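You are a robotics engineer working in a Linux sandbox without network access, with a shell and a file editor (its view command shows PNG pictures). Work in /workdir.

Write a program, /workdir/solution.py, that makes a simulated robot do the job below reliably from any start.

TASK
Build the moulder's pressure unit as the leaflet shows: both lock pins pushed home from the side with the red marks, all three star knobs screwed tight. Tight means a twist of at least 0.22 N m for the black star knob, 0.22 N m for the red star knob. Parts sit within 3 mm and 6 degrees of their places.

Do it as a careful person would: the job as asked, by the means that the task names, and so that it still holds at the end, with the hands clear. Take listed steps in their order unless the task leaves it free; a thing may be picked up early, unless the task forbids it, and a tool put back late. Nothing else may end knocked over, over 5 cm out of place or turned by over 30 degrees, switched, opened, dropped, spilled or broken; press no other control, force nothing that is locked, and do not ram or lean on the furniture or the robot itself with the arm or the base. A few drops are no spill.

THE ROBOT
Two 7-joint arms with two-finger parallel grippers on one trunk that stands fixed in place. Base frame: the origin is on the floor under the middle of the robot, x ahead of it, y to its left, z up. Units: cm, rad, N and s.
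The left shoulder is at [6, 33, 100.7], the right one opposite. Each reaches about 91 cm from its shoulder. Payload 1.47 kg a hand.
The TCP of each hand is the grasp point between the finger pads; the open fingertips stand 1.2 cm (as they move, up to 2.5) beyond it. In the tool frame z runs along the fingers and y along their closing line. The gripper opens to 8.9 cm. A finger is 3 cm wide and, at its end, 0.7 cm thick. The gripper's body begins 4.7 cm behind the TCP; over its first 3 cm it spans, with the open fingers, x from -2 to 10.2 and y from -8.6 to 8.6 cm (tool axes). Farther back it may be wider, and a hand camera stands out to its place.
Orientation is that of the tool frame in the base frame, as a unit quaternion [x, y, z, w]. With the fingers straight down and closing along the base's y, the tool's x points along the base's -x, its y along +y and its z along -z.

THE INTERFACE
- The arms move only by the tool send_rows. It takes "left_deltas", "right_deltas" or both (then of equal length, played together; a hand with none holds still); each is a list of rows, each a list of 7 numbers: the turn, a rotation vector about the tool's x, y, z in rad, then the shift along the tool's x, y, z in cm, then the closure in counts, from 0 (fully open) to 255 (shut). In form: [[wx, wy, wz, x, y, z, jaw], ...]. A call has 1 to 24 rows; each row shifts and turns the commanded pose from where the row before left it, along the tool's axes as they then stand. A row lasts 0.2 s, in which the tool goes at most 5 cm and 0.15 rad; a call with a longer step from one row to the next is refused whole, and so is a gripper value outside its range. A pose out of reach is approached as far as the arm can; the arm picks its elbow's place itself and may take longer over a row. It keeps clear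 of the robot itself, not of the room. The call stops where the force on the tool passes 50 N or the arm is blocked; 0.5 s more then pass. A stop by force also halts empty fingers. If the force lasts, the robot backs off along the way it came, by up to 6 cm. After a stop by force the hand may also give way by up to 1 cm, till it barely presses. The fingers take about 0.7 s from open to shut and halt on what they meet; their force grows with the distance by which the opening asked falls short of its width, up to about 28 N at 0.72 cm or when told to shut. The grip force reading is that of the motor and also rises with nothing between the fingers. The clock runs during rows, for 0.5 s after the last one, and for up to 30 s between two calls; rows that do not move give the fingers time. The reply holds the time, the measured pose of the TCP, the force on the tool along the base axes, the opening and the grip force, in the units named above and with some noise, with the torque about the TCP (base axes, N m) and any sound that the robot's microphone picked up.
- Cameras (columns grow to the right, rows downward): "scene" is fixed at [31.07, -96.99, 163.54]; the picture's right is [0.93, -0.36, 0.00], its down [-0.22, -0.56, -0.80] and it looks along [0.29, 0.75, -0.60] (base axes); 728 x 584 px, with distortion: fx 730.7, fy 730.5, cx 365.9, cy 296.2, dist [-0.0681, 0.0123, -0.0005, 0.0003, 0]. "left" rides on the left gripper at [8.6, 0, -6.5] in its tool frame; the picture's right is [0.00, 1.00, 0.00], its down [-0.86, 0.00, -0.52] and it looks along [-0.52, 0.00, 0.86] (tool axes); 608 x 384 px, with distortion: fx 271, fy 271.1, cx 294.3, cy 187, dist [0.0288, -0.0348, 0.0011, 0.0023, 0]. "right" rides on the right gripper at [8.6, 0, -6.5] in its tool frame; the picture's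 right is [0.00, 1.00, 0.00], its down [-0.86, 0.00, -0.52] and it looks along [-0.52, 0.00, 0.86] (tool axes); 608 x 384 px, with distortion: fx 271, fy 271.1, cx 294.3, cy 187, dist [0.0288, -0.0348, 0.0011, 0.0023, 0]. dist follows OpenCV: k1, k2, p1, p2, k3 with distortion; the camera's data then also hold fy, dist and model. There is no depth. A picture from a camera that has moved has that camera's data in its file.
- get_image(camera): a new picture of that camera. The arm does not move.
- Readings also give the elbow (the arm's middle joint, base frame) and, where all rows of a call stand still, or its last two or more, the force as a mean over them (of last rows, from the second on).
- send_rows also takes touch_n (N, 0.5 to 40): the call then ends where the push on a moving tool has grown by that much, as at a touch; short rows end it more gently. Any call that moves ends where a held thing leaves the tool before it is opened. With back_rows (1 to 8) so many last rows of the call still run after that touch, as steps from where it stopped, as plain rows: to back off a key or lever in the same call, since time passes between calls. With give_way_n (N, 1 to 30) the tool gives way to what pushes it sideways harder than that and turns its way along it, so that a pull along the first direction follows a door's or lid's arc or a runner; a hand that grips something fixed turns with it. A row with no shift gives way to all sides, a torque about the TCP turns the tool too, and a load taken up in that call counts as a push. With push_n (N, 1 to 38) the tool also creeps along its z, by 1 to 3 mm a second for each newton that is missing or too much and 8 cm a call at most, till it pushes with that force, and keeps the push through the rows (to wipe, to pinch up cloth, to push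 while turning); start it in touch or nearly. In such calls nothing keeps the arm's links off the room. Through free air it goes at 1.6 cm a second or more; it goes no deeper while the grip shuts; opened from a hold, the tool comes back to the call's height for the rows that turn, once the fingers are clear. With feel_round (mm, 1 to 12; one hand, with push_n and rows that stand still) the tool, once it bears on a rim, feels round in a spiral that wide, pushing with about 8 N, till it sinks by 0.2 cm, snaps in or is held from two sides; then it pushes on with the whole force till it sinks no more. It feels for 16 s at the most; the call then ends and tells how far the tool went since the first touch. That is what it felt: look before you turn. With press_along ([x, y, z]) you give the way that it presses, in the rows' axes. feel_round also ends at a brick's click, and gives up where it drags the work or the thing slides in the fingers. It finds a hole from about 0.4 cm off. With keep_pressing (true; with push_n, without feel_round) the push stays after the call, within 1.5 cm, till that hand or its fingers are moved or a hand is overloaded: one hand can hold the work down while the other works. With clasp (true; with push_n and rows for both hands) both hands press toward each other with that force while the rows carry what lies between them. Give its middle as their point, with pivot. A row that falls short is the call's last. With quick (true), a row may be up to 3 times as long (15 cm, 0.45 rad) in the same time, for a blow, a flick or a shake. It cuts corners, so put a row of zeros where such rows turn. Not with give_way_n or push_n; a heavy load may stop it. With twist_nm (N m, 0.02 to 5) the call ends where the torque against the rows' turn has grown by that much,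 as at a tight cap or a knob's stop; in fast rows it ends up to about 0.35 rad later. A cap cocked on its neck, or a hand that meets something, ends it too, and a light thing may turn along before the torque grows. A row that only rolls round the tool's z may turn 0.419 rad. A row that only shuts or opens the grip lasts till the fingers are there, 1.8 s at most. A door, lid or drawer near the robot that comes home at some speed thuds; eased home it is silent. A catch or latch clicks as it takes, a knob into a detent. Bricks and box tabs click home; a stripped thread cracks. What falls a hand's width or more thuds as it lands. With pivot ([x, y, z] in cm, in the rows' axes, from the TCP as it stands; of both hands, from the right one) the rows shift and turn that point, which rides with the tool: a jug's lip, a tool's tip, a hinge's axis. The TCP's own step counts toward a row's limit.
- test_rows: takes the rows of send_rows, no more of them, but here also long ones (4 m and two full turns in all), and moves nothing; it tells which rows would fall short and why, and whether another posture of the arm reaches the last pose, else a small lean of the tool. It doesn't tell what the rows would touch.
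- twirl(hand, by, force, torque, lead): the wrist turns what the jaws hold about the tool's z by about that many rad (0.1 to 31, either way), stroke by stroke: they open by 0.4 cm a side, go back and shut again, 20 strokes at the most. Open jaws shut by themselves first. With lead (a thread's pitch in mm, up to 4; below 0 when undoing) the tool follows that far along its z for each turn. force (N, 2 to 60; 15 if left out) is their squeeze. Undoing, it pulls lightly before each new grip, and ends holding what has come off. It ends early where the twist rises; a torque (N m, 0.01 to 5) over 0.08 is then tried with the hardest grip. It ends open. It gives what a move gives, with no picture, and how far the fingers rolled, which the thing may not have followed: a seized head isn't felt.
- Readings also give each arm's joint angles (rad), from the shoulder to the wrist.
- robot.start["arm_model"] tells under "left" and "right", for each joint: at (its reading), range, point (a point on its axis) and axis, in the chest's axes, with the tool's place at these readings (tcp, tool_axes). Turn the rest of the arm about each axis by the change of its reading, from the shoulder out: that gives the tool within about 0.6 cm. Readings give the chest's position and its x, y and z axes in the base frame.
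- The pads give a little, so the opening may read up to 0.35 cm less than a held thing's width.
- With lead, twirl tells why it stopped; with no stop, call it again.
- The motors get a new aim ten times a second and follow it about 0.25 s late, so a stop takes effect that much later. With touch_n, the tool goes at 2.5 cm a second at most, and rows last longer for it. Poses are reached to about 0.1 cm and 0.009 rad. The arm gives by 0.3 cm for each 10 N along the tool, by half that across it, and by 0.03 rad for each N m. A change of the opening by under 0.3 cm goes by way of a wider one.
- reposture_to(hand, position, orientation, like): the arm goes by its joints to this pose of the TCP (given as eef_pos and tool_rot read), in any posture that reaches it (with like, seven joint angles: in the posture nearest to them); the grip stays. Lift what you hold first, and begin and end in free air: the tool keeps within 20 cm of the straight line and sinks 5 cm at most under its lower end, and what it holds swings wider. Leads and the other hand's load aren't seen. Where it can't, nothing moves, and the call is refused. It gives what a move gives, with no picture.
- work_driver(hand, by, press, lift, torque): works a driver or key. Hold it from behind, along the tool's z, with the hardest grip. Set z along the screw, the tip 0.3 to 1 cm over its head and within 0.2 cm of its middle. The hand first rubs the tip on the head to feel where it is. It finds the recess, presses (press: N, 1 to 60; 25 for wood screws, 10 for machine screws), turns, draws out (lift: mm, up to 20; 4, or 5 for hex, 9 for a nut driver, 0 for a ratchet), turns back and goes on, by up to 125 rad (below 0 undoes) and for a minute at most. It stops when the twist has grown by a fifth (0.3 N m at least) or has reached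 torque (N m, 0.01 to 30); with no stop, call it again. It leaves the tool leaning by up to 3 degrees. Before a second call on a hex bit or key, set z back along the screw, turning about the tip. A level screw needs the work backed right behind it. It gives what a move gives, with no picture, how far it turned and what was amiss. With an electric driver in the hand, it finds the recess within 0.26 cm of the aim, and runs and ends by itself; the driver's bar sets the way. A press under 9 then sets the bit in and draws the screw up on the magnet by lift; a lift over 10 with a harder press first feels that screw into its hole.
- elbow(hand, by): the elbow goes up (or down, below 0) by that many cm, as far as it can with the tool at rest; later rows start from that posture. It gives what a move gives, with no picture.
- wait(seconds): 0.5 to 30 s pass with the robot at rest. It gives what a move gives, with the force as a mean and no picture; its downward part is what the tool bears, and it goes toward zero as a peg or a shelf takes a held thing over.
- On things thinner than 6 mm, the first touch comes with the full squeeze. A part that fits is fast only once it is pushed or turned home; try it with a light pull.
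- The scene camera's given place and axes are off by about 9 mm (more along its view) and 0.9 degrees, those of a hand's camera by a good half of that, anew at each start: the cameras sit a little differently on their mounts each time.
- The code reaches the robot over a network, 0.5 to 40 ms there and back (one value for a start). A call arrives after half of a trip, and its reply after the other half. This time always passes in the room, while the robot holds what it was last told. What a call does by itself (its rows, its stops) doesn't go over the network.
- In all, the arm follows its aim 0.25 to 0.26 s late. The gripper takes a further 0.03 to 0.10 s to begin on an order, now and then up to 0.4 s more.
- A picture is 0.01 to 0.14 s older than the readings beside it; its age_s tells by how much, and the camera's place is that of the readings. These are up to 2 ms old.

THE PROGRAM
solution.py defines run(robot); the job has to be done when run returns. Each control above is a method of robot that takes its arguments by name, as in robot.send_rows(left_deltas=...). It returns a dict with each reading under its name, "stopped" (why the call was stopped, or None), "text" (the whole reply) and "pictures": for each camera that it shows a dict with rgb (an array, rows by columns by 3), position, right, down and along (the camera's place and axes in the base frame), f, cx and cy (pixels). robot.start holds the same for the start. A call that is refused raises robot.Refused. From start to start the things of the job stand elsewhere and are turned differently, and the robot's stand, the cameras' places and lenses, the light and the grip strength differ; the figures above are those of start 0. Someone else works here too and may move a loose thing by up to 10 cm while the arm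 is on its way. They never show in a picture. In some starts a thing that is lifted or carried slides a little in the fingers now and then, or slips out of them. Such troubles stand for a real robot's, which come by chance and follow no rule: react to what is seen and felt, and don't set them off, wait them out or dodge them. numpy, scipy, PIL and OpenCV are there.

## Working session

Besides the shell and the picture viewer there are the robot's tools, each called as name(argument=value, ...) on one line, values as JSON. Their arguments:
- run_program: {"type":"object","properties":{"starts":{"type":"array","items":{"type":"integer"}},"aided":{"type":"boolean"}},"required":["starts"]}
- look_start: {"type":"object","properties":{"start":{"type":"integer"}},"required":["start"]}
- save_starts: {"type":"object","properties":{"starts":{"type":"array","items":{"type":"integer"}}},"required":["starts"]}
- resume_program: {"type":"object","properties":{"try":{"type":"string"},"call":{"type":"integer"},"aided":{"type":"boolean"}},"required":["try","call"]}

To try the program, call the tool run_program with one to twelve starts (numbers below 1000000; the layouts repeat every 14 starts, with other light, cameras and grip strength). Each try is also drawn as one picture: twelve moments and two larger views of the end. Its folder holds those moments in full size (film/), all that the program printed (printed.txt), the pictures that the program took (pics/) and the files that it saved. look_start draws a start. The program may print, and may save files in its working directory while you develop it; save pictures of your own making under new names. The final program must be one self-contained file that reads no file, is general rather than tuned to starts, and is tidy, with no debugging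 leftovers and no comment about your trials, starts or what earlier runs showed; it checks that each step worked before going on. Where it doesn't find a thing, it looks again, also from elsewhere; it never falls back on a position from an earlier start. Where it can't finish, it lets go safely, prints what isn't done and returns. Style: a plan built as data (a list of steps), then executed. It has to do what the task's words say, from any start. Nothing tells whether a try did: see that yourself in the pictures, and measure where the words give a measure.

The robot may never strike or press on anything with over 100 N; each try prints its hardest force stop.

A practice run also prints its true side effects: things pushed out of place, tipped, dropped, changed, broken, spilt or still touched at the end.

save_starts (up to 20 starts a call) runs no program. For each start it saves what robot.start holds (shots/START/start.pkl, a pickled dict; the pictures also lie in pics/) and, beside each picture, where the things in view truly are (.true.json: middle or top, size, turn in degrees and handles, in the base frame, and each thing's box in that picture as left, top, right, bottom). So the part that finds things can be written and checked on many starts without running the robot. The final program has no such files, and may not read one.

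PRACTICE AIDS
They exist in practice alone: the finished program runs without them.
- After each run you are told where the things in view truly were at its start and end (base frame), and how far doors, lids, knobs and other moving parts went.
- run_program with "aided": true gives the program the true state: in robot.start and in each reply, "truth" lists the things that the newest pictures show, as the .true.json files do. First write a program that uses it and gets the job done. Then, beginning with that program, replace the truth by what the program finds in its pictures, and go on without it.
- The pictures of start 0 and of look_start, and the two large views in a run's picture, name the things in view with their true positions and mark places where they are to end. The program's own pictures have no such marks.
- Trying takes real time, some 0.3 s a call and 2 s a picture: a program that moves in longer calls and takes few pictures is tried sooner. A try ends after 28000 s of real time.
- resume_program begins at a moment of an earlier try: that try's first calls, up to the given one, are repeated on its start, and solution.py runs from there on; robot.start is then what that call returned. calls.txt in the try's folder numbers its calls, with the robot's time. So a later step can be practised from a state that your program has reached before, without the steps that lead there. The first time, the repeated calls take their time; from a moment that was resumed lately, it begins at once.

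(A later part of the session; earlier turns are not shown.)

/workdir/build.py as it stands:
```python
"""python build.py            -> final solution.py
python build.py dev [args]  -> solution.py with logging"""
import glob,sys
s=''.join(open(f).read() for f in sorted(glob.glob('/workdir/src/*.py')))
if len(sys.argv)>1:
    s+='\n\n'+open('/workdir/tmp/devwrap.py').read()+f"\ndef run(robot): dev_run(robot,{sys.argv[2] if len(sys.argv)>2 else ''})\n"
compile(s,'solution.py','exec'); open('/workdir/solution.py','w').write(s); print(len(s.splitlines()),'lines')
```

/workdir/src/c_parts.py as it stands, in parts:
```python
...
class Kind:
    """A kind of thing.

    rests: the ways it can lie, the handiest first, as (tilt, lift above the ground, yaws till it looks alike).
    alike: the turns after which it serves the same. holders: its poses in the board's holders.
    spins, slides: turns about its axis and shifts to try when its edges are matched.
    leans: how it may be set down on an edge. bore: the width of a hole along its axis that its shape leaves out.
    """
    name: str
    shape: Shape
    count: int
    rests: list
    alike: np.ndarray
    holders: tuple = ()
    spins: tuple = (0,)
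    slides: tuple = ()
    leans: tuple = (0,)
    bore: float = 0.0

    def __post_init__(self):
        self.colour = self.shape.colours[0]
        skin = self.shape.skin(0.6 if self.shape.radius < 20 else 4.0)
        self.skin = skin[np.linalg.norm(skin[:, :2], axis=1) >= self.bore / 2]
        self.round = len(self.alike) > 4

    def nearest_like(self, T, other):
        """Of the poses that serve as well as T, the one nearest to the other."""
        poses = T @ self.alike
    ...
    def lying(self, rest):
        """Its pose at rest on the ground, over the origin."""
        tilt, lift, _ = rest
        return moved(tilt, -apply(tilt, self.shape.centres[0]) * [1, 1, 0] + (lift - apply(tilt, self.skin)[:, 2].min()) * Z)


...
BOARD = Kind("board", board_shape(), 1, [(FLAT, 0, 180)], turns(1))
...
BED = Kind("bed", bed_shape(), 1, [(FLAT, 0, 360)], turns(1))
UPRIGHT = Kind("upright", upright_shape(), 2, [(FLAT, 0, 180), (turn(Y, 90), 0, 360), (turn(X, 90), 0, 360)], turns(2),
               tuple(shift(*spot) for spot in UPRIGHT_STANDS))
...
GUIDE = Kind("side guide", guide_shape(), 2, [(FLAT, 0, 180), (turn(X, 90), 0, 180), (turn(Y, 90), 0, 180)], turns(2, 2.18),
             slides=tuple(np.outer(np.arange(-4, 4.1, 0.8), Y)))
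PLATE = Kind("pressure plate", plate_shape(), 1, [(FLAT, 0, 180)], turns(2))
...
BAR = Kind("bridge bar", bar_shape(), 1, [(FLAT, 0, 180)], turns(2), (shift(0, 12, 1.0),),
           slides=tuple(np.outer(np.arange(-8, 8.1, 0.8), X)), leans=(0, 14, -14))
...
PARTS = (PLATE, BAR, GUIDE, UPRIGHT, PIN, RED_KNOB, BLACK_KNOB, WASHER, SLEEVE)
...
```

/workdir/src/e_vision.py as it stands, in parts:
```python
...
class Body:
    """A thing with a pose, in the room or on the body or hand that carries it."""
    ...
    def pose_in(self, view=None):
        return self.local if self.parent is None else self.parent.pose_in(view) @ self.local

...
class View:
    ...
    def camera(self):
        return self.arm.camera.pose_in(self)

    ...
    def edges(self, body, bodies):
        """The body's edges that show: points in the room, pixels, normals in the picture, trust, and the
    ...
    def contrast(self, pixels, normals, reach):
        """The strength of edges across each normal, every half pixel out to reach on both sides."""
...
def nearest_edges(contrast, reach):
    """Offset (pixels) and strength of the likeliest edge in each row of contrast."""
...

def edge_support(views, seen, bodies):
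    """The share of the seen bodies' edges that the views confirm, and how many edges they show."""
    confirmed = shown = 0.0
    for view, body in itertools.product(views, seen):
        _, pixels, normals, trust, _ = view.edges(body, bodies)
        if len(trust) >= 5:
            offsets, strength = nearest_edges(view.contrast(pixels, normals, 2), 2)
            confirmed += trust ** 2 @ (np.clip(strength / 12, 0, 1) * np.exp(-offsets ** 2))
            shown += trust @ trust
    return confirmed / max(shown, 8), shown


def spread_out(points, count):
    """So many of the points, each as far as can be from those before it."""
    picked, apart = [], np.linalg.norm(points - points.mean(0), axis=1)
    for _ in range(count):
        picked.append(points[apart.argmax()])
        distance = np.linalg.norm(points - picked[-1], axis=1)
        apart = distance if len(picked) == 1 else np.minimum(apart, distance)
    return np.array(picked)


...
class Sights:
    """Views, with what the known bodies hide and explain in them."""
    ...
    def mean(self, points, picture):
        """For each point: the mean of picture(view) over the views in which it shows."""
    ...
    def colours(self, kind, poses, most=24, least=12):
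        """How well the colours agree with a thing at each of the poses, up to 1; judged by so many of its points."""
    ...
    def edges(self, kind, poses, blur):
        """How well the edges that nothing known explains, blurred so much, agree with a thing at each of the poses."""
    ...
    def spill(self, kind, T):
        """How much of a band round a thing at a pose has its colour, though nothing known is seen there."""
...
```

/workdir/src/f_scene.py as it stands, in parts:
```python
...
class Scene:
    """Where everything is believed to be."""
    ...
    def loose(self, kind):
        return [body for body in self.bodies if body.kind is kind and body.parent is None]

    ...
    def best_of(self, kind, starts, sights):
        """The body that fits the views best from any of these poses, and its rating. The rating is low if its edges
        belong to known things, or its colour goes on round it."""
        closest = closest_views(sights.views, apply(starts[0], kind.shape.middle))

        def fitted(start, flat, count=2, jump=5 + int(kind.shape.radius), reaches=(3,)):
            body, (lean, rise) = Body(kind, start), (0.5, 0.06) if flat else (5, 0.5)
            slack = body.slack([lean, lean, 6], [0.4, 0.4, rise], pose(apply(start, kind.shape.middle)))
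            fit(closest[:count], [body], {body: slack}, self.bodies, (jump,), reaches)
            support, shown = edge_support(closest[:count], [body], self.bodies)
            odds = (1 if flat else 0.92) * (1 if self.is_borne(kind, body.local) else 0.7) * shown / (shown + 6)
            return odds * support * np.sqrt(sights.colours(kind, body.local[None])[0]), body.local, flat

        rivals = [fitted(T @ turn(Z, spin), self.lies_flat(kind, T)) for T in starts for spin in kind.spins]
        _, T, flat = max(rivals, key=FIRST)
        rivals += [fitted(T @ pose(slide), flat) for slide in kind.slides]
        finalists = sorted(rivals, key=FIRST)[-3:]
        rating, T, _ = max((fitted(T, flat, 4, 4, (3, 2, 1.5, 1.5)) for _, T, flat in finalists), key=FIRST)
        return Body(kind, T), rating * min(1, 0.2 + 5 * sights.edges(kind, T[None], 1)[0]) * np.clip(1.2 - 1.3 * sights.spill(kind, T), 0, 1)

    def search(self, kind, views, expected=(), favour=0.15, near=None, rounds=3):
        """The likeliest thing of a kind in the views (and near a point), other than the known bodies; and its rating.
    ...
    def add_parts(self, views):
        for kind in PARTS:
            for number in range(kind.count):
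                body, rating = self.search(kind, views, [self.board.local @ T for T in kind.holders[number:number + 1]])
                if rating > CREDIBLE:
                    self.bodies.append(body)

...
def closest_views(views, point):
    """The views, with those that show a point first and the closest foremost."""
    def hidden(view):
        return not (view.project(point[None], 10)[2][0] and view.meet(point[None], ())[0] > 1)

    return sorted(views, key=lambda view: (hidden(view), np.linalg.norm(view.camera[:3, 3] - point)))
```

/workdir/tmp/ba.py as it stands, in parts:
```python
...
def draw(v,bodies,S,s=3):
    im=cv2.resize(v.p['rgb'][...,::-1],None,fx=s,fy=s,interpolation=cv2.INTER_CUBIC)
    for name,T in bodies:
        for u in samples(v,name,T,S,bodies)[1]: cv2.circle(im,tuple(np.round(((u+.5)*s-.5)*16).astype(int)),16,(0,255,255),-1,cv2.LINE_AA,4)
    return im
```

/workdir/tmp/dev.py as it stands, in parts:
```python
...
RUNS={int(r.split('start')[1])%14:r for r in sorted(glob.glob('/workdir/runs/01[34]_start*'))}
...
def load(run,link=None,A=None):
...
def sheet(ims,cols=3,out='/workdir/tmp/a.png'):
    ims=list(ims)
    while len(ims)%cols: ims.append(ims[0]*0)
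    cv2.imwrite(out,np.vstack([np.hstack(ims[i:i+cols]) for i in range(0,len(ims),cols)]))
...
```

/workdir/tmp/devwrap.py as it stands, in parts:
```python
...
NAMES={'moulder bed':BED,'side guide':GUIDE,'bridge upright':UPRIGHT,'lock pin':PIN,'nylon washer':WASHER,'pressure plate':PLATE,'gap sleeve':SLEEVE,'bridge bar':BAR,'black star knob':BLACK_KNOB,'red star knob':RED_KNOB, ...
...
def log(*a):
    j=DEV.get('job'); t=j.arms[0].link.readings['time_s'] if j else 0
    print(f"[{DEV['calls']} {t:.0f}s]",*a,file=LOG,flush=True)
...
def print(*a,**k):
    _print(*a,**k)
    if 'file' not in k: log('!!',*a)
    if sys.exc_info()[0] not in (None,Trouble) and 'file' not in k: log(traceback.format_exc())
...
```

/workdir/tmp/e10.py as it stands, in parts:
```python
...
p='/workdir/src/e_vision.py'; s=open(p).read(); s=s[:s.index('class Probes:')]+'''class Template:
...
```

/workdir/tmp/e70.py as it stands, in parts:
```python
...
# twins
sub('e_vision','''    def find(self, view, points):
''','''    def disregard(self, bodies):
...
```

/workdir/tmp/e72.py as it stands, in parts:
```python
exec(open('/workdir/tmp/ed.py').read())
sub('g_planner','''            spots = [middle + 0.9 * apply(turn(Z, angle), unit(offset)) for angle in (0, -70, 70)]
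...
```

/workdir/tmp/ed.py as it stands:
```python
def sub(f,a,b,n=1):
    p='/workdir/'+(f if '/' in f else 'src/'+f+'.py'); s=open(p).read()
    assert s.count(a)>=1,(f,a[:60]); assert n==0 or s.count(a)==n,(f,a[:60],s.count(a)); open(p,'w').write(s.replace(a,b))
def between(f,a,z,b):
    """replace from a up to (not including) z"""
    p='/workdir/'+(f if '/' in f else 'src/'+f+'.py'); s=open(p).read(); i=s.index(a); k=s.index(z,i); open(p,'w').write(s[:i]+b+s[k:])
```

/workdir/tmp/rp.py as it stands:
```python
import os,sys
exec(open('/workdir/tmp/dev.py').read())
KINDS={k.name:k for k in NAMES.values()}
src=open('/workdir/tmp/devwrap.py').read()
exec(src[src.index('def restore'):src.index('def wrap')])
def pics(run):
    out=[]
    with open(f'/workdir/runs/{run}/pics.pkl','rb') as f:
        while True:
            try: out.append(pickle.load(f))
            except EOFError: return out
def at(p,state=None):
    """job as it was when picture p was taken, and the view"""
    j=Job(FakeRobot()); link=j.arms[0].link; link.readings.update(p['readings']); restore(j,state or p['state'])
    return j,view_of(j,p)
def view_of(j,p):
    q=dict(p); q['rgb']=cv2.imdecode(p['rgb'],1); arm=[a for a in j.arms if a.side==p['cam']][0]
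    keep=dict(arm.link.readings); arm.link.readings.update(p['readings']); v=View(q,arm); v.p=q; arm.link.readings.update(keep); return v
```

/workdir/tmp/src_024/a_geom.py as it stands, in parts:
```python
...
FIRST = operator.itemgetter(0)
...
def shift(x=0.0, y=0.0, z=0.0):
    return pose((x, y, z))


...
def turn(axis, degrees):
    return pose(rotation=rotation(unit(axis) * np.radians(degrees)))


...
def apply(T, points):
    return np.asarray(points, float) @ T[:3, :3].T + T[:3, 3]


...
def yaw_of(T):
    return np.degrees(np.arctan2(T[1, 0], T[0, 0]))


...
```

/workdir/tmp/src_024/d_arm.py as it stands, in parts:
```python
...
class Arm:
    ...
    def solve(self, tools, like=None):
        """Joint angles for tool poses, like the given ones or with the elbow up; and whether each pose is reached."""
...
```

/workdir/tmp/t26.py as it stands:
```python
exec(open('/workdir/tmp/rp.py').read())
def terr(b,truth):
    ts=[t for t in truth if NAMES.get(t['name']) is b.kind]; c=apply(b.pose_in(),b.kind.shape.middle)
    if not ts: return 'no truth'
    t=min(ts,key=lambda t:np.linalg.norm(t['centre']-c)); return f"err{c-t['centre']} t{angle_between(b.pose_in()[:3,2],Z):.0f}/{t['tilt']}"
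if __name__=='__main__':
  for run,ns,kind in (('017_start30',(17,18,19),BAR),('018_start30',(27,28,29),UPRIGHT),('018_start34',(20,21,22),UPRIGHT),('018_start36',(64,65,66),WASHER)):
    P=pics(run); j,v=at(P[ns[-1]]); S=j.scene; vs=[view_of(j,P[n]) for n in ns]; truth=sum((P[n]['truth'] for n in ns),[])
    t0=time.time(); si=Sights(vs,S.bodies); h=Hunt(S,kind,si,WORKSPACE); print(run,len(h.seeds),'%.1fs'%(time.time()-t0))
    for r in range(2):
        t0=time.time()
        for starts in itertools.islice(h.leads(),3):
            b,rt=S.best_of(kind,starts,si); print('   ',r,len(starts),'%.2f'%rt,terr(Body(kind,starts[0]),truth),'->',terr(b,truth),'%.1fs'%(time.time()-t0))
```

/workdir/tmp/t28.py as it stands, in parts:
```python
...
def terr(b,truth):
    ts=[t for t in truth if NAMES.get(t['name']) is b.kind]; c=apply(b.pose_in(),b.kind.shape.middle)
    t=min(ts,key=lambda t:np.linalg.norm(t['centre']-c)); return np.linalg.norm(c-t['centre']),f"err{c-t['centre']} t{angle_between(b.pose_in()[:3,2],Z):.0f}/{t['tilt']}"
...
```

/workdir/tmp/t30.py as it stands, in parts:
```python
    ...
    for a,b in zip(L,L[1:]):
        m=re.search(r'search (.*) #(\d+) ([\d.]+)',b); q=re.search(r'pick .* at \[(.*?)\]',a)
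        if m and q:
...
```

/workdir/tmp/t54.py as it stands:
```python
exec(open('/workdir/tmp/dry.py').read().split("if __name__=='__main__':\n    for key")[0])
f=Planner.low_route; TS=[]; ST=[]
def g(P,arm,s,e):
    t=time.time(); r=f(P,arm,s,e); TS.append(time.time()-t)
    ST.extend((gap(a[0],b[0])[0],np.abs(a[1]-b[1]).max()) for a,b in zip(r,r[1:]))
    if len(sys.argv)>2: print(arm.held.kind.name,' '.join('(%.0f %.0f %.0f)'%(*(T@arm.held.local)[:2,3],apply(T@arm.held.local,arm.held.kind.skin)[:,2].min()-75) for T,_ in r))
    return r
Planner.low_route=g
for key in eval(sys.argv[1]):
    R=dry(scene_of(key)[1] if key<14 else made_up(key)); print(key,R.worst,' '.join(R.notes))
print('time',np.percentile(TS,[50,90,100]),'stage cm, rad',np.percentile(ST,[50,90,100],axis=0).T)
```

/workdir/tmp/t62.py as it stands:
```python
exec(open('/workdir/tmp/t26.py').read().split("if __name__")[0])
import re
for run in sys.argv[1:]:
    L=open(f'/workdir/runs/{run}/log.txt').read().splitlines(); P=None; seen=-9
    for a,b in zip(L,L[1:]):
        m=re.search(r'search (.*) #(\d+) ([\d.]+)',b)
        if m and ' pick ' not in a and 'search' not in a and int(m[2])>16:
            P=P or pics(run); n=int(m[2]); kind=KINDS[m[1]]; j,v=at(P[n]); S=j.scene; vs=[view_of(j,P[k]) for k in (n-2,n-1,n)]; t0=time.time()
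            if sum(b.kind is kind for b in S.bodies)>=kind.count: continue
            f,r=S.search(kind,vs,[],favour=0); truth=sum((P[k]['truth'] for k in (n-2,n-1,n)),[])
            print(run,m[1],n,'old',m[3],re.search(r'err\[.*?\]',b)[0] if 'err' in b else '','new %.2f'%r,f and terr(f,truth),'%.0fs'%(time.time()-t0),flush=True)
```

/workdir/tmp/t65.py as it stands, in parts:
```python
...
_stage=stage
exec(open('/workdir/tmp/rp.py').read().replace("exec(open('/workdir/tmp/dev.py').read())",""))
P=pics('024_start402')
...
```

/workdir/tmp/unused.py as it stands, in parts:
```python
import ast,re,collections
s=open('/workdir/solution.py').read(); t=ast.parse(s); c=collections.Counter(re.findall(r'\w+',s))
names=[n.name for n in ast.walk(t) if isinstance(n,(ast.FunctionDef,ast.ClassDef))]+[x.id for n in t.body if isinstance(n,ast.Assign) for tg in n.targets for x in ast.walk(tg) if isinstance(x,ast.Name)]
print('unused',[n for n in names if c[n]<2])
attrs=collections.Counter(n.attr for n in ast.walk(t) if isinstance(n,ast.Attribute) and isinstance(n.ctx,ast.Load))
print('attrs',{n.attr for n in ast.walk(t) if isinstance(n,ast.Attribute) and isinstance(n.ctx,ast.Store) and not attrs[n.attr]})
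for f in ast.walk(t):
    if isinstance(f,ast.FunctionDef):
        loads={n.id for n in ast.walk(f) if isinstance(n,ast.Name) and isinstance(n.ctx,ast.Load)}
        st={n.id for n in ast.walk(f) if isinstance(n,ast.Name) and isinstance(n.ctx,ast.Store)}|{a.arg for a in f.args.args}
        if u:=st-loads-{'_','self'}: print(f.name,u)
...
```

```bash
cd /workdir; export OMP_NUM_THREADS=1 OPENBLAS_NUM_THREADS=1; cat > tmp/t67.py <<'E'
exec(open('/workdir/tmp/t28.py').read().split('for L in')[0])
L=6
A,V,truth=load(RUNS[L]); S=Scene(); bo,bs,cams=pickle.load(open(f'/workdir/tmp/old_scenes/scene{L}.pkl','rb'))
for s,a in A.items(): a.camera.local=cams[s]
S.board=Body(BOARD,bo); S.bodies=[Body(BED,bs[0][1])]; vs=[v for v in V if v.tag=='survey']
for k in (PLATE,BAR): S.bodies.append(S.search(k,vs,[S.board.local@T for T in k.holders])[0])
old=S.best_of; out=[]
def best_of(kind,starts,si):
    print('starts',[terr(Body(kind,T),truth)[1] for T in starts]); b,r=old(kind,starts,si); print(r,terr(b,truth)[1]); out.append((b,si)); return b,r
S.best_of=best_of; b,r=S.search(GUIDE,vs); si=out[-1][1]
t=min([t for t in truth if NAMES.get(t['name']) is GUIDE],key=lambda t:np.linalg.norm(t['centre']-b.local[:3,3])); print(t)
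good=shift(*t['centre'][:2],75)@turn(Z,yaw_of(b.local@turn(Z,90))-90); g,r=old(GUIDE,[good],si); print('true',r,terr(g,truth))
cv=closest_views(vs,b.local[:3,3])[:2]
sheet([draw(v,[x],S.bodies,1.3) for x in (b,g) for v in cv],2)
E
python tmp/t67.py
```

```text
starts ['err[ 0.11  0.01 -0.01] t0/0', 'err[-0.18  0.27 -0.3 ] t90/0', 'err[ 0.02  0.   -0.09] t89/0', 'err[ 0.02  0.   -0.1 ] t90/0', 'err[-0.03  0.45  0.38] t88/0']
0.7847704959870796 err[-0.2   0.42 -0.35] t93/0
{'name': 'side guide', 'centre': [53.5, 25.8, 76.1], 'size': [1.6, 13.0, 2.2], 'yaw': -2.0, 'tilt': 0, 'foot_top_z': [75.0, 77.2]}
true 0.7841800997398298 (np.float64(0.021830567447418632), 'err[-0.01  0.02 -0.01] t0/0')
```

View /workdir/tmp/a.png

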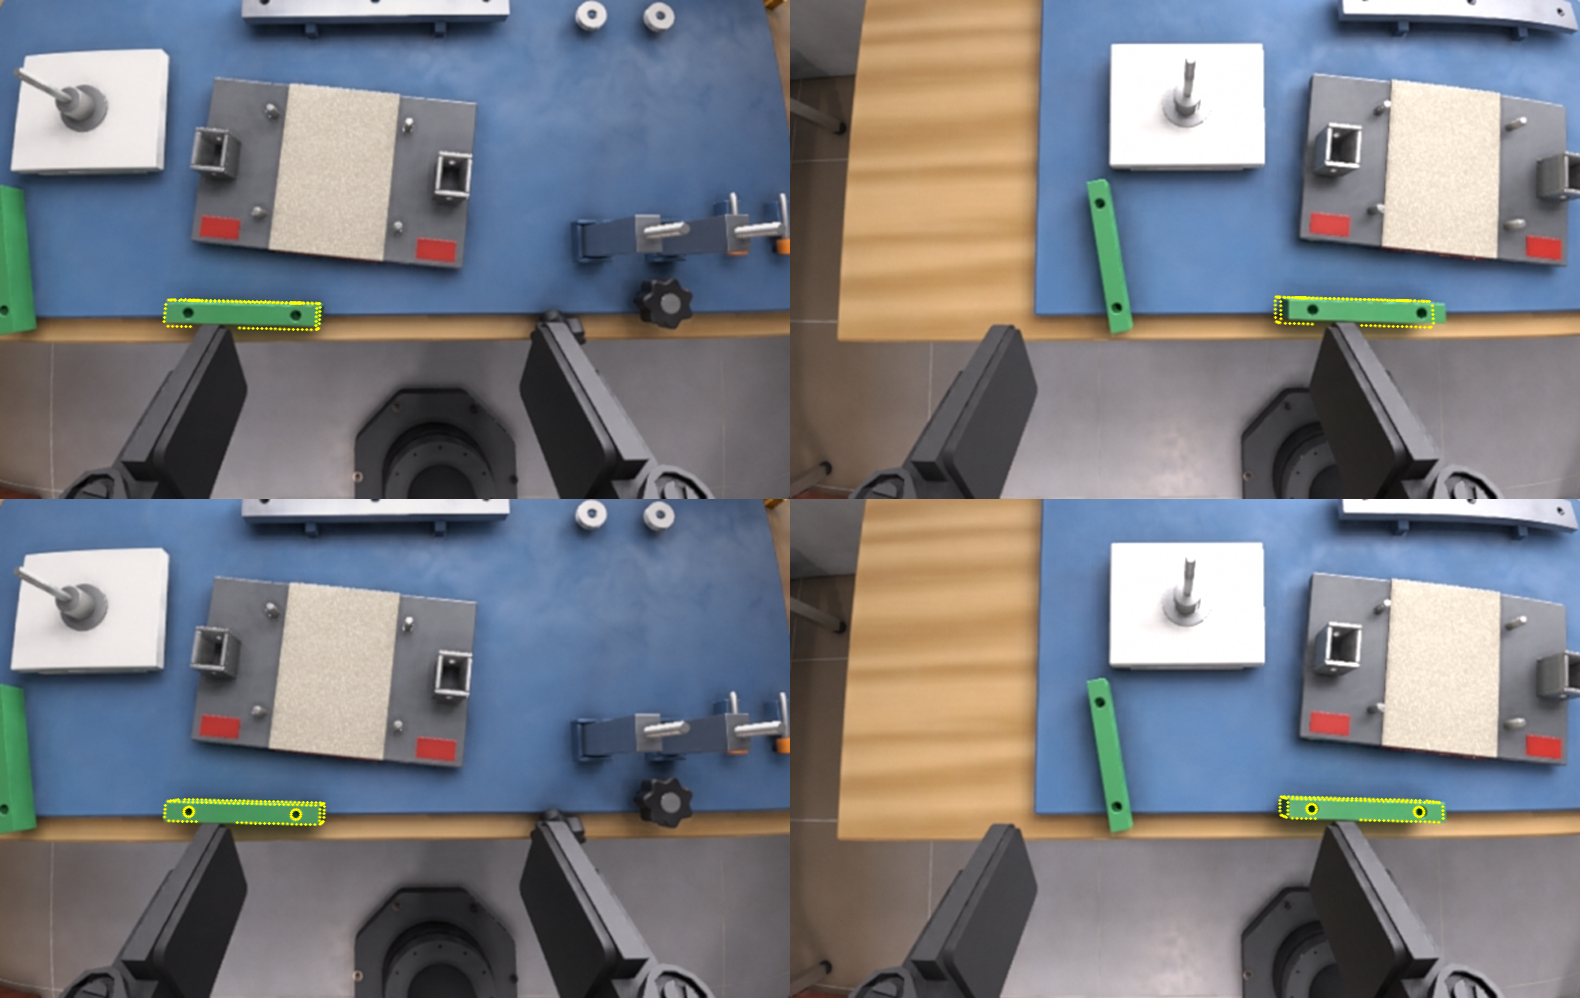

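```bash
cd /workdir; export OMP_NUM_THREADS=1 OPENBLAS_NUM_THREADS=1; cat > tmp/t68.py <<'E'
exec(open('/workdir/tmp/t28.py').read().split('for L in')[0])
w=float(sys.argv[1]); sh=GUIDE.shape; sh.edge_trust[-64:]=w; assert len(set(np.round(sh.edge_points[-64:,2],2)))==2
rows=[]
for L in range(14):
    A,V,truth=load(RUNS[L]); S=Scene(); bo,bs,cams=pickle.load(open(f'/workdir/tmp/old_scenes/scene{L}.pkl','rb'))
    for s,a in A.items(): a.camera.local=cams[s]
    S.board=Body(BOARD,bo); S.bodies=[Body(BED,bs[0][1])]; vs=[v for v in V if v.tag=='survey']
    for k in (PLATE,BAR): S.bodies.append(S.search(k,vs,[S.board.local@T for T in k.holders])[0])
    for _ in range(2):
        b,r=S.search(GUIDE,vs); si=Sights(vs,[S.board,*S.bodies]); c=apply(b.local,GUIDE.shape.middle); base=shift(c[0],c[1],75)@turn(Z,yaw_of(b.local@turn(Z,90))-90)
        side=[base@shift(x=dx)@GUIDE.lying(GUIDE.rests[2]) for dx in(-.3,0,.3)]
        rs=S.best_of(GUIDE,side,si)[1]; rf=S.best_of(GUIDE,[base],si)[1]; rows.append((r,rf,rs,terr(b,truth)[0])); S.bodies.append(b)
rows=np.array(rows); print(w,'min rating',rows[:,0].min().round(2),'margins',np.sort(rows[:,1]-rows[:,2])[:8],'err',np.sort(rows[:,3])[-4:],rows[:,3].mean().round(3))
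E
(python tmp/t68.py 1.0 > tmp/oa.txt 2>&1 & python tmp/t68.py 1.5 > tmp/ob.txt 2>&1; wait); cat tmp/oa.txt tmp/ob.txt; grep -l "track_held" tmp/t*.py
```

```text
1.0 min rating 0.72 margins [-0.    0.02  0.03  0.06  0.07  0.11  0.12  0.21] err [0.08 0.09 0.11 0.58] 0.071
1.5 min rating 0.67 margins [-0.02  0.03  0.06  0.07  0.15  0.22  0.25  0.25] err [0.08 0.11 0.19 0.59] 0.075
tmp/t40.py
tmp/t41.py
```

```bash
cd /workdir; export OMP_NUM_THREADS=1 OPENBLAS_NUM_THREADS=1; cat > tmp/t69.py <<'E'
exec(open('/workdir/tmp/t26.py').read().split("if __name__")[0])
import re,glob
for f in sorted(glob.glob('/workdir/runs/0[12]*/log.txt')):
    run=f.split('/')[-2]
    if not os.path.exists(f'/workdir/runs/{run}/pics.pkl'): continue
    hits=[m for m in re.finditer(r'search side guide #(\d+) ([\d.]+).* t(\d+)/(\d+)',open(f).read()) if 80<int(m[4])<100]
    if not hits: continue
    P=pics(run)
    for m in hits:
      try:
        n=int(m[1]); j,v=at(P[n]); S=j.scene
        for vs in ([v],[view_of(j,P[k]) for k in (n-2,n-1,n)]):
            truth=P[n]['truth']; t=[t for t in truth if NAMES.get(t['name']) is GUIDE and 80<t['tilt']<100][0]
            S.bodies=[b for b in S.bodies if b.kind is not GUIDE or np.linalg.norm(b.pose_in()[:3,3]-t['centre'])>4]
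            b,r=S.search(GUIDE,vs,near=np.array(t['centre'])); si=Sights(vs,[S.board,*S.bodies]); c=apply(b.local,GUIDE.shape.middle); base=shift(c[0],c[1],c[2]-.8)@turn(Z,yaw_of(b.local@turn(Z,90))-90)
            rf=S.best_of(GUIDE,[base@shift(x=dx) for dx in(-.3,0,.3)],si); print(run,n,len(vs),'found %.2f'%r,terr(b,truth),'flat %.2f'%rf[1],flush=True)
      except Exception as e: print(run,m[1],repr(e))
E
python tmp/t69.py
```

```text
019_start37 47 1 found 0.86 err[ 0.02  0.03 -0.05] t90/90 flat 0.28
019_start37 47 3 found 0.65 err[-1.56  0.   -0.04] t89/90 flat 0.32
020_start103 50 1 found 0.84 err[ 0.02  0.05 -0.07] t81/90 flat 0.34
020_start103 50 3 found 0.85 err[-0.05  0.05 -0.05] t88/90 flat 0.26
020_start103 51 1 found 0.86 err[-0.08  0.26 -0.15] t90/90 flat 0.37
020_start103 51 3 found 0.80 err[-0.01  0.07 -0.05] t84/90 flat 0.35
020_start103 54 1 found 0.76 err[0.53 0.3  0.01] t90/90 flat 0.06
020_start103 54 3 found 0.64 err[2.39 2.54 0.13] t90/90 flat 0.16
022_start303 44 1 found 0.85 err[0.11 0.03 0.06] t90/90 flat 0.38
022_start303 44 3 found 0.80 err[0.1  0.02 0.09] t91/90 flat 0.31
022_start303 45 1 found 0.67 err[ 0.09  0.04 -0.02] t90/90 flat 0.23
022_start303 45 3 found 0.80 err[ 0.09  0.04 -0.02] t90/90 flat 0.28
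022_start303 48 1 found 0.74 err[-0.02  3.23 -0.05] t90/90 flat 0.05
022_start303 48 3 found 0.70 err[-0.    3.44  0.02] t90/90 flat 0.18
024_start400 61 1 found 0.89 err[0.08 0.07 0.01] t92/90 flat 0.41
024_start400 61 3 found 0.92 err[0.09 0.04 0.08] t89/90 flat 0.38
024_start400 62 1 found 0.39 err[-7.24  1.71  1.89] t88/90 flat 0.13
024_start400 62 3 found 0.76 err[0.08 0.05 0.04] t90/90 flat 0.30
024_start400 64 1 found 0.94 err[0.06 0.04 0.04] t91/90 flat 0.43
024_start400 64 3 found 0.76 err[0.09 0.05 0.03] t90/90 flat 0.34
024_start400 67 1 found 0.79 err[ 0.07  0.01 -0.04] t90/90 flat 0.02
024_start400 67 3 found 0.51 err[2.26 2.27 0.28] t90/90 flat 0.11
```

```bash
cd /workdir; export OMP_NUM_THREADS=1 OPENBLAS_NUM_THREADS=1; cat > tmp/e73.py <<'E'
exec(open('/workdir/tmp/ed.py').read())
sub('c_parts','''that its shape leaves out.
''','''that its shape leaves out.
    tipped: the weight of a match in which it is tipped over; low if it then shows no marks that could refute the match.
''')
sub('c_parts','''    bore: float = 0.0
''','''    bore: float = 0.0
    tipped: float = 1.0
''')
sub('c_parts','''np.arange(-4, 4.1, 0.8), Y)))''','''np.arange(-4, 4.1, 0.8), Y)), tipped=0.88)''')
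sub('f_scene','''            return odds * support''','''            odds *= 1 if abs(start[2, 2]) > 0.7 else kind.tipped
            return odds * support''')
E
python tmp/e73.py; (timeout 560 python tmp/t28.py '[6,0,1,2,3]' > tmp/oa.txt 2>&1 & timeout 560 python tmp/t54.py '[0]' > tmp/ob.txt 2>&1; wait); cat tmp/oa.txt tmp/ob.txt | cut -c1-220 | tail -40; python build.py; python tmp/unused.py
```

```text
6 28s n 15 bad []
      upright 0.41 err[-8.87 -9.08 -0.5 ] t15/0  borne [ 49.56 -19.29  74.62]
      upright 0.50 err[-8.93 37.34 -0.43] t17/0  borne [49.62 34.   74.74]
      upright 0.48 err[-9.19 29.5  -0.92] t16/0  borne [49.32 23.95 74.23]
      upright 0.37 err[-8.91  7.64 -0.79] t11/0  borne [49.55  3.25 74.27]
      upright 0.45 err[-8.89 -8.15 -0.71] t14/0  borne [ 49.51 -19.82  74.4 ]
      upright 0.47 err[-8.91 -6.56 -0.93] t16/0  borne [ 49.56 -16.56  74.22]
      upright 0.37 err[-9.38 36.83 -2.48] t145/0   [51.02 35.19 82.03]
0 23s n 15 bad []
1 23s n 15 bad []
2 27s n 15 bad []
3 21s n 15 bad []
0 (2.39, 15) 
time [0.15 0.24 0.26] stage cm, rad [[ 9.06 11.9  13.22]
 [ 0.24  0.56  0.86]]
2334 lines
unused ['run', '__post_init__']
attrs set()
longest 141 1
```

```bash
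cd /workdir; export OMP_NUM_THREADS=1 OPENBLAS_NUM_THREADS=1; cat > tmp/t70.py <<'E'
exec(open('/workdir/tmp/t28.py').read().split('for L in')[0])
ims=[]
for L in (12,13):
    A,V,truth=load(RUNS[L]); S=Scene(); bo,bs,cams=pickle.load(open(f'/workdir/tmp/old_scenes/scene{L}.pkl','rb'))
    for s,a in A.items(): a.camera.local=cams[s]
    S.board=Body(BOARD,bo); S.bodies=[Body(BED,bs[0][1])]; vs=[v for v in V if v.tag=='survey']; print(bo[:3,3])
    old=S.best_of; out=[]
    def best_of(kind,starts,si):
        b,r=old(kind,starts,si)
        if kind is UPRIGHT: out.append((r,b,si,terr(b,truth)[0]))
        return b,r
    S.best_of=best_of
    for kind in PARTS[:4]:
        for n in range(kind.count): S.bodies.append(S.search(kind,vs,[S.board.local@T for T in kind.holders[n:n+1]])[0])
    for r,b,si,e in sorted(out,key=lambda o:-o[0])[:5]:
        cv=closest_views(vs,apply(b.local,UPRIGHT.shape.middle))
        print('%.2f'%r,'e %.1f'%e,b.local[:3,3],'sup',[np.round(edge_support([v],[b],())[0],2) for v in cv[:4]],[round(edge_support([v],[b],())[1]) for v in cv[:4]],'col %.2f edges %.2f spill %.2f'%(si.colours(UPRIGHT,b.local[None])[0],si.edges(UPRIGHT,b.local[None],1)[0],si.spill(UPRIGHT,b.local)))
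    r,b,si,e=max((o for o in out if o[3]>2),key=FIRST); ims+=[draw(v,[b],(),1) for v in closest_views(vs,apply(b.local,UPRIGHT.shape.middle))[:3]]
sheet(ims,3)
E
python tmp/t70.py
```

```text
[69.51  9.59 75.  ]
0.65 e 0.0 [59.48 -9.54 74.98] sup [np.float64(0.57), np.float64(0.76), np.float64(0.67), np.float64(0.76)] [102, 100, 100, 100] col 0.91 edges 0.42 spill 0.07
0.61 e 0.0 [ 59.43 -16.05  74.98] sup [np.float64(0.67), np.float64(0.7), np.float64(0.66), np.float64(0.0)] [99, 64, 100, 0] col 0.85 edges 0.36 spill 0.04
0.60 e 43.3 [49.41 34.39 74.76] sup [np.float64(0.7), np.float64(0.0), np.float64(0.77), np.float64(0.0)] [70, 0, 70, 0] col 1.00 edges 0.39 spill 0.21
0.40 e 41.1 [91.12 20.41 76.24] sup [np.float64(0.72), np.float64(0.63), np.float64(0.52), np.float64(0.0)] [91, 100, 69, 0] col 0.94 edges 0.37 spill 0.37
0.37 e 44.4 [49.47 35.25 75.04] sup [np.float64(0.66), np.float64(0.68), np.float64(0.0), np.float64(0.0)] [87, 80, 0, 0] col 0.97 edges 0.34 spill 0.22
[69.49  4.52 75.  ]
0.66 e 0.1 [ 59.48 -21.05  75.  ] sup [np.float64(0.77), np.float64(0.77), np.float64(0.74), np.float64(0.0)] [99, 91, 100, 0] col 0.77 edges 0.42 spill 0.01
0.60 e 48.2 [49.36 33.68 74.7 ] sup [np.float64(0.67), np.float64(0.0), np.float64(0.74), np.float64(0.0)] [77, 0, 66, 0] col 0.98 edges 0.27 spill 0.17
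0.58 e 0.0 [ 59.46 -14.52  74.97] sup [np.float64(0.7), np.float64(0.77), np.float64(0.74), np.float64(0.69)] [99, 92, 100, 73] col 0.67 edges 0.43 spill 0.01
0.37 e 30.4 [ 89.85 -21.8   75.51] sup [np.float64(0.62), np.float64(0.65), np.float64(0.58), np.float64(0.0)] [99, 91, 100, 0] col 0.95 edges 0.42 spill 0.40
0.35 e 10.1 [ 51.17 -24.19  84.4 ] sup [np.float64(0.71), np.float64(0.0), np.float64(0.89), np.float64(0.0)] [82, 0, 60, 0] col 1.00 edges 0.41 spill 0.37
```

View /workdir/tmp/a.png

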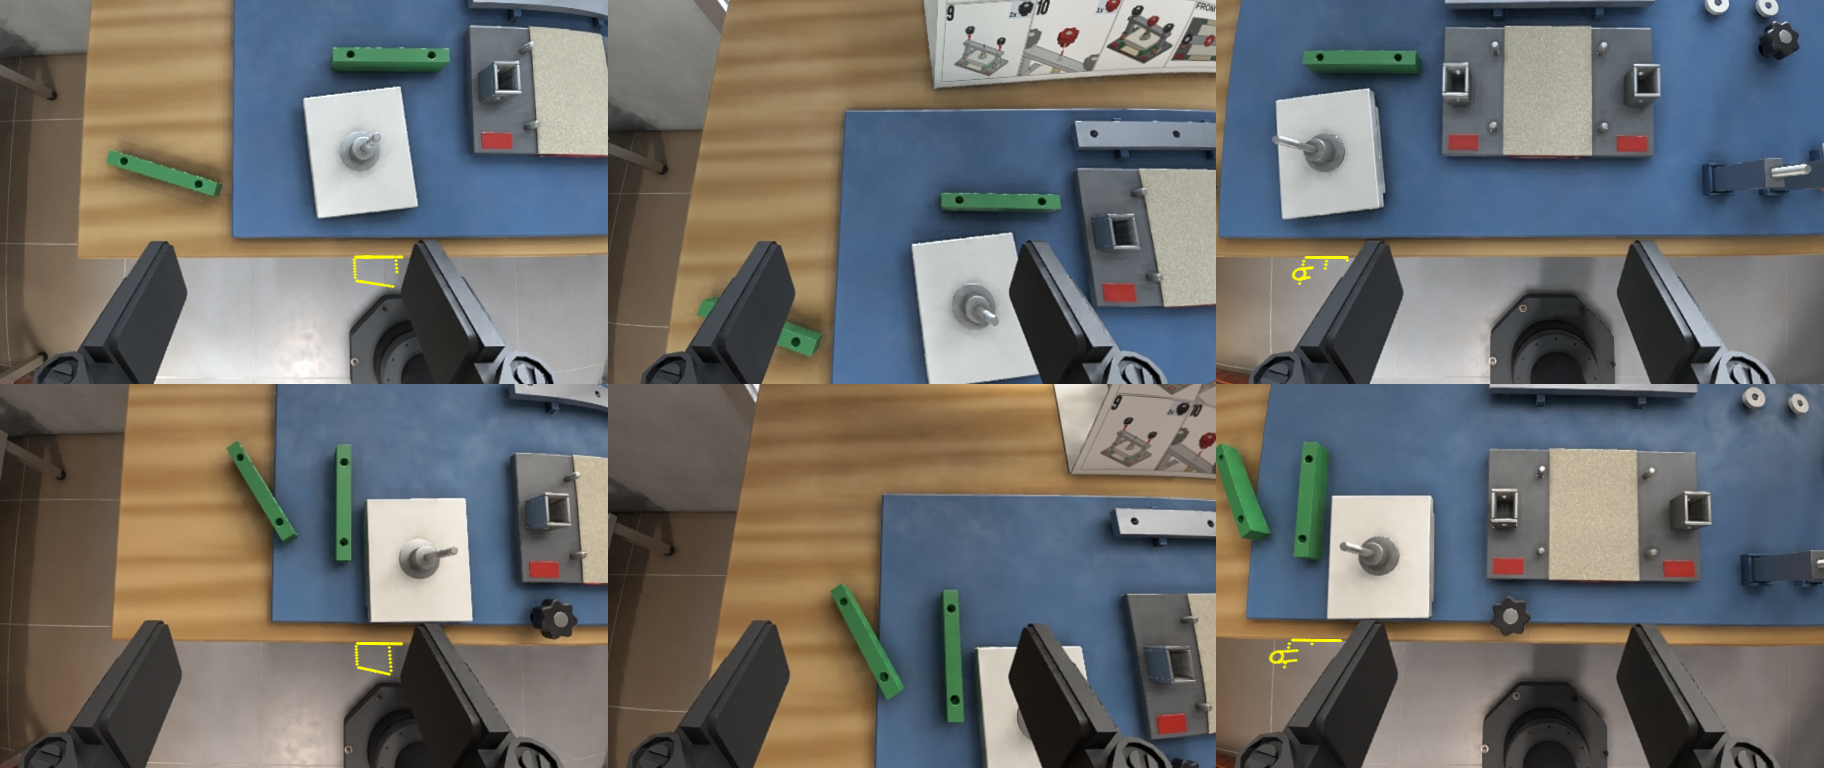

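```bash
cd /workdir; export OMP_NUM_THREADS=1 OPENBLAS_NUM_THREADS=1; cat > tmp/t71.py <<'E'
exec(open('/workdir/tmp/rp.py').read())
import re,scipy.linalg
def weakest(views,body,bodies):
    tot=n=0
    for view in views:
        _, pixels, normals, trust, _ = view.edges(body, bodies)
        if len(trust)>=5:
            offsets, strength = nearest_edges(view.contrast(pixels, normals, 2), 2)
            c=np.clip(strength / 12, 0, 1) * np.exp(-offsets ** 2); W=normals*trust[:,None]
            lam=scipy.linalg.eigvalsh(W.T@(W*c[:,None])+1.0*np.eye(2),W.T@W+2*np.eye(2))[0]
            tot+=lam*(trust@trust); n+=trust@trust
    return tot/max(n,1)
rows=[]
def hook(S,truth,tag):
    old=S.best_of
    def best_of(kind,starts,si):
        b,r=old(kind,starts,si); ts=[t for t in truth if NAMES.get(t['name']) is kind]; c=apply(b.local,kind.shape.middle)
        e=min([np.linalg.norm(t['centre']-c) for t in ts],default=99); cv=closest_views(si.views,c)[:4]
        if r>0.25: rows.append((tag,kind.name,r,e,weakest(cv,b,S.bodies),edge_support(cv,[b],S.bodies)[0]))
        return b,r
    S.best_of=best_of
if sys.argv[1]=='s':
  for L in range(14):
    A,V,truth=load(RUNS[L]); S=Scene(); bo,bs,cams=pickle.load(open(f'/workdir/tmp/old_scenes/scene{L}.pkl','rb'))
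    for s,a in A.items(): a.camera.local=cams[s]
    S.board=Body(BOARD,bo); S.bodies=[Body(BED,bs[0][1])]; hook(S,truth,f'L{L}'); S.add_parts([v for v in V if v.tag=='survey'])
else:
  for run in [f'024_start{n}' for n in (400,401,403,404,405,406,408,409,410,411)]:
    L=open(f'/workdir/runs/{run}/log.txt').read().splitlines(); P=pics(run)
    for a,b in zip(L,L[1:]):
        m=re.search(r'search (.*) #(\d+) ([\d.]+)',b); q=re.search(r'pick .* at \[(.*?)\]',a)
        if m and q:
            kind=KINDS[m[1]]; p=P[int(m[2])]; j,v=at(p); S=j.scene; w=np.array(q[1].split(),float); hook(S,p['truth'],run+'r'+m[2])
            part=min(S.loose(kind),key=lambda b:np.linalg.norm(b.local[:3,3]-w)); S.bodies.remove(part); S.search(kind,[v],[part.local],near=part.local[:3,3],rounds=1)
        elif m and 'search' not in a and int(m[2])>16:
            n=int(m[2]); kind=KINDS[m[1]]; j,v=at(P[n]); S=j.scene; vs=[view_of(j,P[k]) for k in (n-2,n-1,n)]
            if sum(b.kind is kind for b in S.bodies)>=kind.count: continue
            hook(S,sum((P[k]['truth'] for k in (n-2,n-1,n)),[]),run+'d'+m[2]); S.search(kind,vs,[],favour=0)
pickle.dump(rows,open(f'/workdir/tmp/iso_{sys.argv[1]}.pkl','wb'))
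E
(timeout 570 python tmp/t71.py s > tmp/oa.txt 2>&1 & timeout 570 python tmp/t71.py d > tmp/ob.txt 2>&1; wait); cat tmp/oa.txt tmp/ob.txt; python - <<'E'
import pickle,numpy as np
np.set_printoptions(precision=2,suppress=True,linewidth=200)
R=sum((pickle.load(open(f'/workdir/tmp/iso_{k}.pkl','rb')) for k in 'sd'),[])
for k in sorted({r[1] for r in R}):
    t=np.array([r[2:] for r in R if r[1]==k and r[3]<0.3 and r[2]>0.45]); f=np.array([r[2:] for r in R if r[1]==k and r[3]>1 and r[2]>0.33]).reshape(-1,4)
    print(k,len(t),'true weakest',np.sort(t[:,2])[:5],'ratio',np.sort(t[:,2]/t[:,3])[:5]); f=f[np.argsort(-f[:,0])][:12]
    print('     false rating',f[:,0],'\n           weakest',f[:,2],'\n           ratio  ',f[:,2]/f[:,3])
E
```

```text
black star knob 59 true weakest [0.51 0.51 0.54 0.58 0.59] ratio [0.86 0.86 0.88 0.9  0.91]
     false rating [0.53 0.34 0.33] 
           weakest [0.46 0.36 0.37] 
           ratio   [0.72 0.71 0.71]
bridge bar 32 true weakest [0.69 0.7  0.71 0.72 0.73] ratio [0.83 0.85 0.86 0.87 0.88]
     false rating [0.57 0.54 0.54 0.5  0.49 0.48 0.4 ] 
           weakest [0.51 0.5  0.49 0.32 0.32 0.32 0.35] 
           ratio   [0.76 0.74 0.74 0.57 0.57 0.55 0.4 ]
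gap sleeve 38 true weakest [0.58 0.58 0.62 0.62 0.62] ratio [0.84 0.84 0.86 0.89 0.9 ]
     false rating [] 
           weakest [] 
           ratio   []
lock pin 60 true weakest [0.57 0.58 0.59 0.59 0.59] ratio [0.82 0.82 0.85 0.85 0.85]
     false rating [] 
           weakest [] 
           ratio   []
pressure plate 26 true weakest [0.59 0.68 0.69 0.7  0.72] ratio [0.85 0.88 0.89 0.89 0.9 ]
     false rating [] 
           weakest [] 
           ratio   []
red star knob 31 true weakest [0.54 0.55 0.56 0.65 0.66] ratio [0.89 0.89 0.9  0.92 0.93]
     false rating [] 
           weakest [] 
           ratio   []
side guide 60 true weakest [0.61 0.62 0.62 0.62 0.63] ratio [0.75 0.75 0.75 0.75 0.76]
     false rating [0.34] 
           weakest [0.33] 
           ratio   [0.45]
upright 59 true weakest [0.5  0.5  0.51 0.54 0.55] ratio [0.74 0.75 0.78 0.79 0.79]
     false rating [0.6  0.6  0.55 0.5  0.48 0.47 0.45 0.42 0.41 0.41 0.4  0.4 ] 
           weakest [0.24 0.32 0.22 0.16 0.25 0.36 0.25 0.4  0.21 0.29 0.24 0.3 ] 
           ratio   [0.33 0.46 0.32 0.25 0.36 0.47 0.37 0.5  0.35 0.38 0.31 0.48]
washer 74 true weakest [0.58 0.59 0.59 0.6  0.67] ratio [0.83 0.84 0.85 0.85 0.86]
     false rating [0.35 0.35 0.33] 
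           weakest [0.45 0.19 0.42] 
           ratio   [0.86 0.35 0.84]
```

```bash
cd /workdir; export OMP_NUM_THREADS=1 OPENBLAS_NUM_THREADS=1; cat > tmp/e74.py <<'E'
exec(open('/workdir/tmp/ed.py').read())
between('e_vision','def edge_support(','def spread_out(','''def edge_matches(views, seen, bodies):
    """For each view and seen body: the normals of its edges, as long as they are trusted, and how well each is confirmed."""
    for view, body in itertools.product(views, seen):
        _, pixels, normals, trust, _ = view.edges(body, bodies)
        if len(trust) >= 5:
            offsets, strength = nearest_edges(view.contrast(pixels, normals, 2), 2)
            yield normals * trust[:, None], np.clip(strength / 12, 0, 1) * np.exp(-offsets ** 2)


def edge_support(views, seen, bodies):
    """The share of the seen bodies' edges that the views confirm, and how many edges they show."""
    confirmed = shown = 0.0
    for normals, match in edge_matches(views, seen, bodies):
        confirmed += (normals ** 2).sum(1) @ match
        shown += (normals ** 2).sum()
    return confirmed / max(shown, 8), shown


def weakest_support(views, body, bodies):
    """The share that the views confirm of a body's edges in their least confirmed direction."""
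    total = shown = 0.0
    for normals, match in edge_matches(views, [body], bodies):
        shares = np.linalg.solve(normals.T @ normals + 2 * np.eye(2), normals.T * match @ normals + np.eye(2))
        total += (normals ** 2).sum() * np.linalg.eigvals(shares).real.min()
        shown += (normals ** 2).sum()
    return total / max(shown, 1)


''')
sub('f_scene','''The rating is low if its edges
        belong to known things, or its colour goes on round it."""''','''The rating is low if its edges
        all run one way or belong to known things, or if its colour goes on round it."""''')
sub('f_scene','''        return Body(kind, T), rating * min(1, 0.2 + 5 * sights.edges(kind, T[None], 1)[0]) * np.clip(1.2 - 1.3 * sights.spill(kind, T), 0, 1)
''','''        body = Body(kind, T)
        doubts = 2 * weakest_support(closest[:4], body, self.bodies), 0.2 + 5 * sights.edges(kind, T[None], 1)[0]
        return body, rating * np.clip([*doubts, 1.2 - 1.3 * sights.spill(kind, T)], 0, 1).prod()
''')
E
python tmp/e74.py; (timeout 570 python tmp/t28.py 'range(14)' > tmp/oa.txt 2>&1 & timeout 570 python tmp/t62.py 024_start400 024_start401 024_start403 024_start404 024_start405 024_start406 024_start408 024_start409 024_start410 024_start411 020_start1{00,01,03,04,05,06,07,08,09,10} 022_start3{00,01,02,03,04,05,06,07,08,09,11,13} > tmp/ob.txt 2>&1; wait); cat tmp/oa.txt; awk '{for(i=1;i<=NF;i++){if($i=="old")o=$(i+1); if($i=="new")n=$(i+1)} if(n<0.62||n<o-0.05)print}' tmp/ob.txt | cut -c1-170; wc -l tmp/ob.txt
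```

```text
0 23s n 15 bad []
1 21s n 15 bad []
2 30s n 15 bad []
3 23s n 15 bad []
4 21s n 15 bad []
5 34s n 15 bad []
      upright 0.53 err[-0.02 -0.03  0.05] t0/0 flat borne 
6 27s n 15 bad []
7 37s n 15 bad []
8 23s n 15 bad []
9 24s n 15 bad []
10 33s n 15 bad []
11 24s n 15 bad []
12 29s n 15 bad []
13 26s n 15 bad []
      upright 0.39 err[-9.2  47.29 -0.42] t14/0  borne [49.36 33.68 74.7 ]
024_start400 side guide 61 old 0.92 err[0.08 0.04 0.06] new 0.81 err[0.08 0.04 0.08] t89/90 2s
024_start401 side guide 43 old 0.15 err[-2.43  1.6   1.42] new 0.01 err[ 5.19 -0.02  2.17] t17/0 4s
024_start401 side guide 63 old 0.53 err[-0.04 -0.16  1.69] new 0.19 err[-0.04 -0.16  1.77] t89/0 6s
024_start401 side guide 72 old 0.35 err[-0.07  0.27  1.74] new 0.17 err[-0.04 -0.19  1.82] t90/0 5s
024_start401 side guide 95 old 0.55 err[-0.03 -0.16  1.7 ] new 0.29 err[-0.02 -0.16  1.79] t89/0 5s
024_start403 washer 120 old 0.44 err[-0.02  0.13  0.37] new 0.61 err[-0.    0.02  0.06] t47/48 5s
024_start404 washer 75 old 0.77 err[0.02 0.03 0.08] new 0.15 err[-18.46   7.93  -9.82] t56/0 4s
024_start405 washer 85 old 0.73 err[-0.03 -0.06  0.04] new 0.17 err[ 3.14 -3.44 -4.29] t90/0 5s
024_start405 black star knob 93 old 0.56 err[ 0.11 -0.04 -0.01] new 0.55 err[-0.01 -0.03 -0.02] t180/180 8s
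024_start406 bridge bar 76 old 0.71 err[-0.03  0.    0.05] new 0.33 err[18.44  8.06  1.85] t47/0 9s
024_start410 red star knob 114 old 0.66 err[-0.01 -0.08 -0.08] new 0.03 err[-7.31  2.01 -8.82] t72/0 9s
024_start411 washer 77 old 0.77 err[-0.04  0.    0.05] new 0.22 err[17.42  1.96  0.9 ] t90/0 4s
020_start100 washer 79 old 0.39 err[-8.04  5.63 -4.27] new 0.20 err[ 22.01  16.56 -10.15] t44/0 5s
020_start103 side guide 50 old 0.83 err[-0.05  0.05 -0.06] new 0.74 err[-0.05  0.05 -0.05] t88/90 2s
020_start105 side guide 43 old 0.84 err[-0.04 -0.03 -0.02] new 0.52 err[-0.13  0.25 -0.02] t91/0 6s
022_start301 black star knob 89 old 0.57 err[-0.06 -0.01  0.19] new 0.56 err[0.12 0.01 0.13] t92/90 8s
022_start303 side guide 44 old 0.87 err[0.1  0.02 0.05] new 0.74 err[0.09 0.02 0.02] t89/90 2s
65 tmp/ob.txt
```

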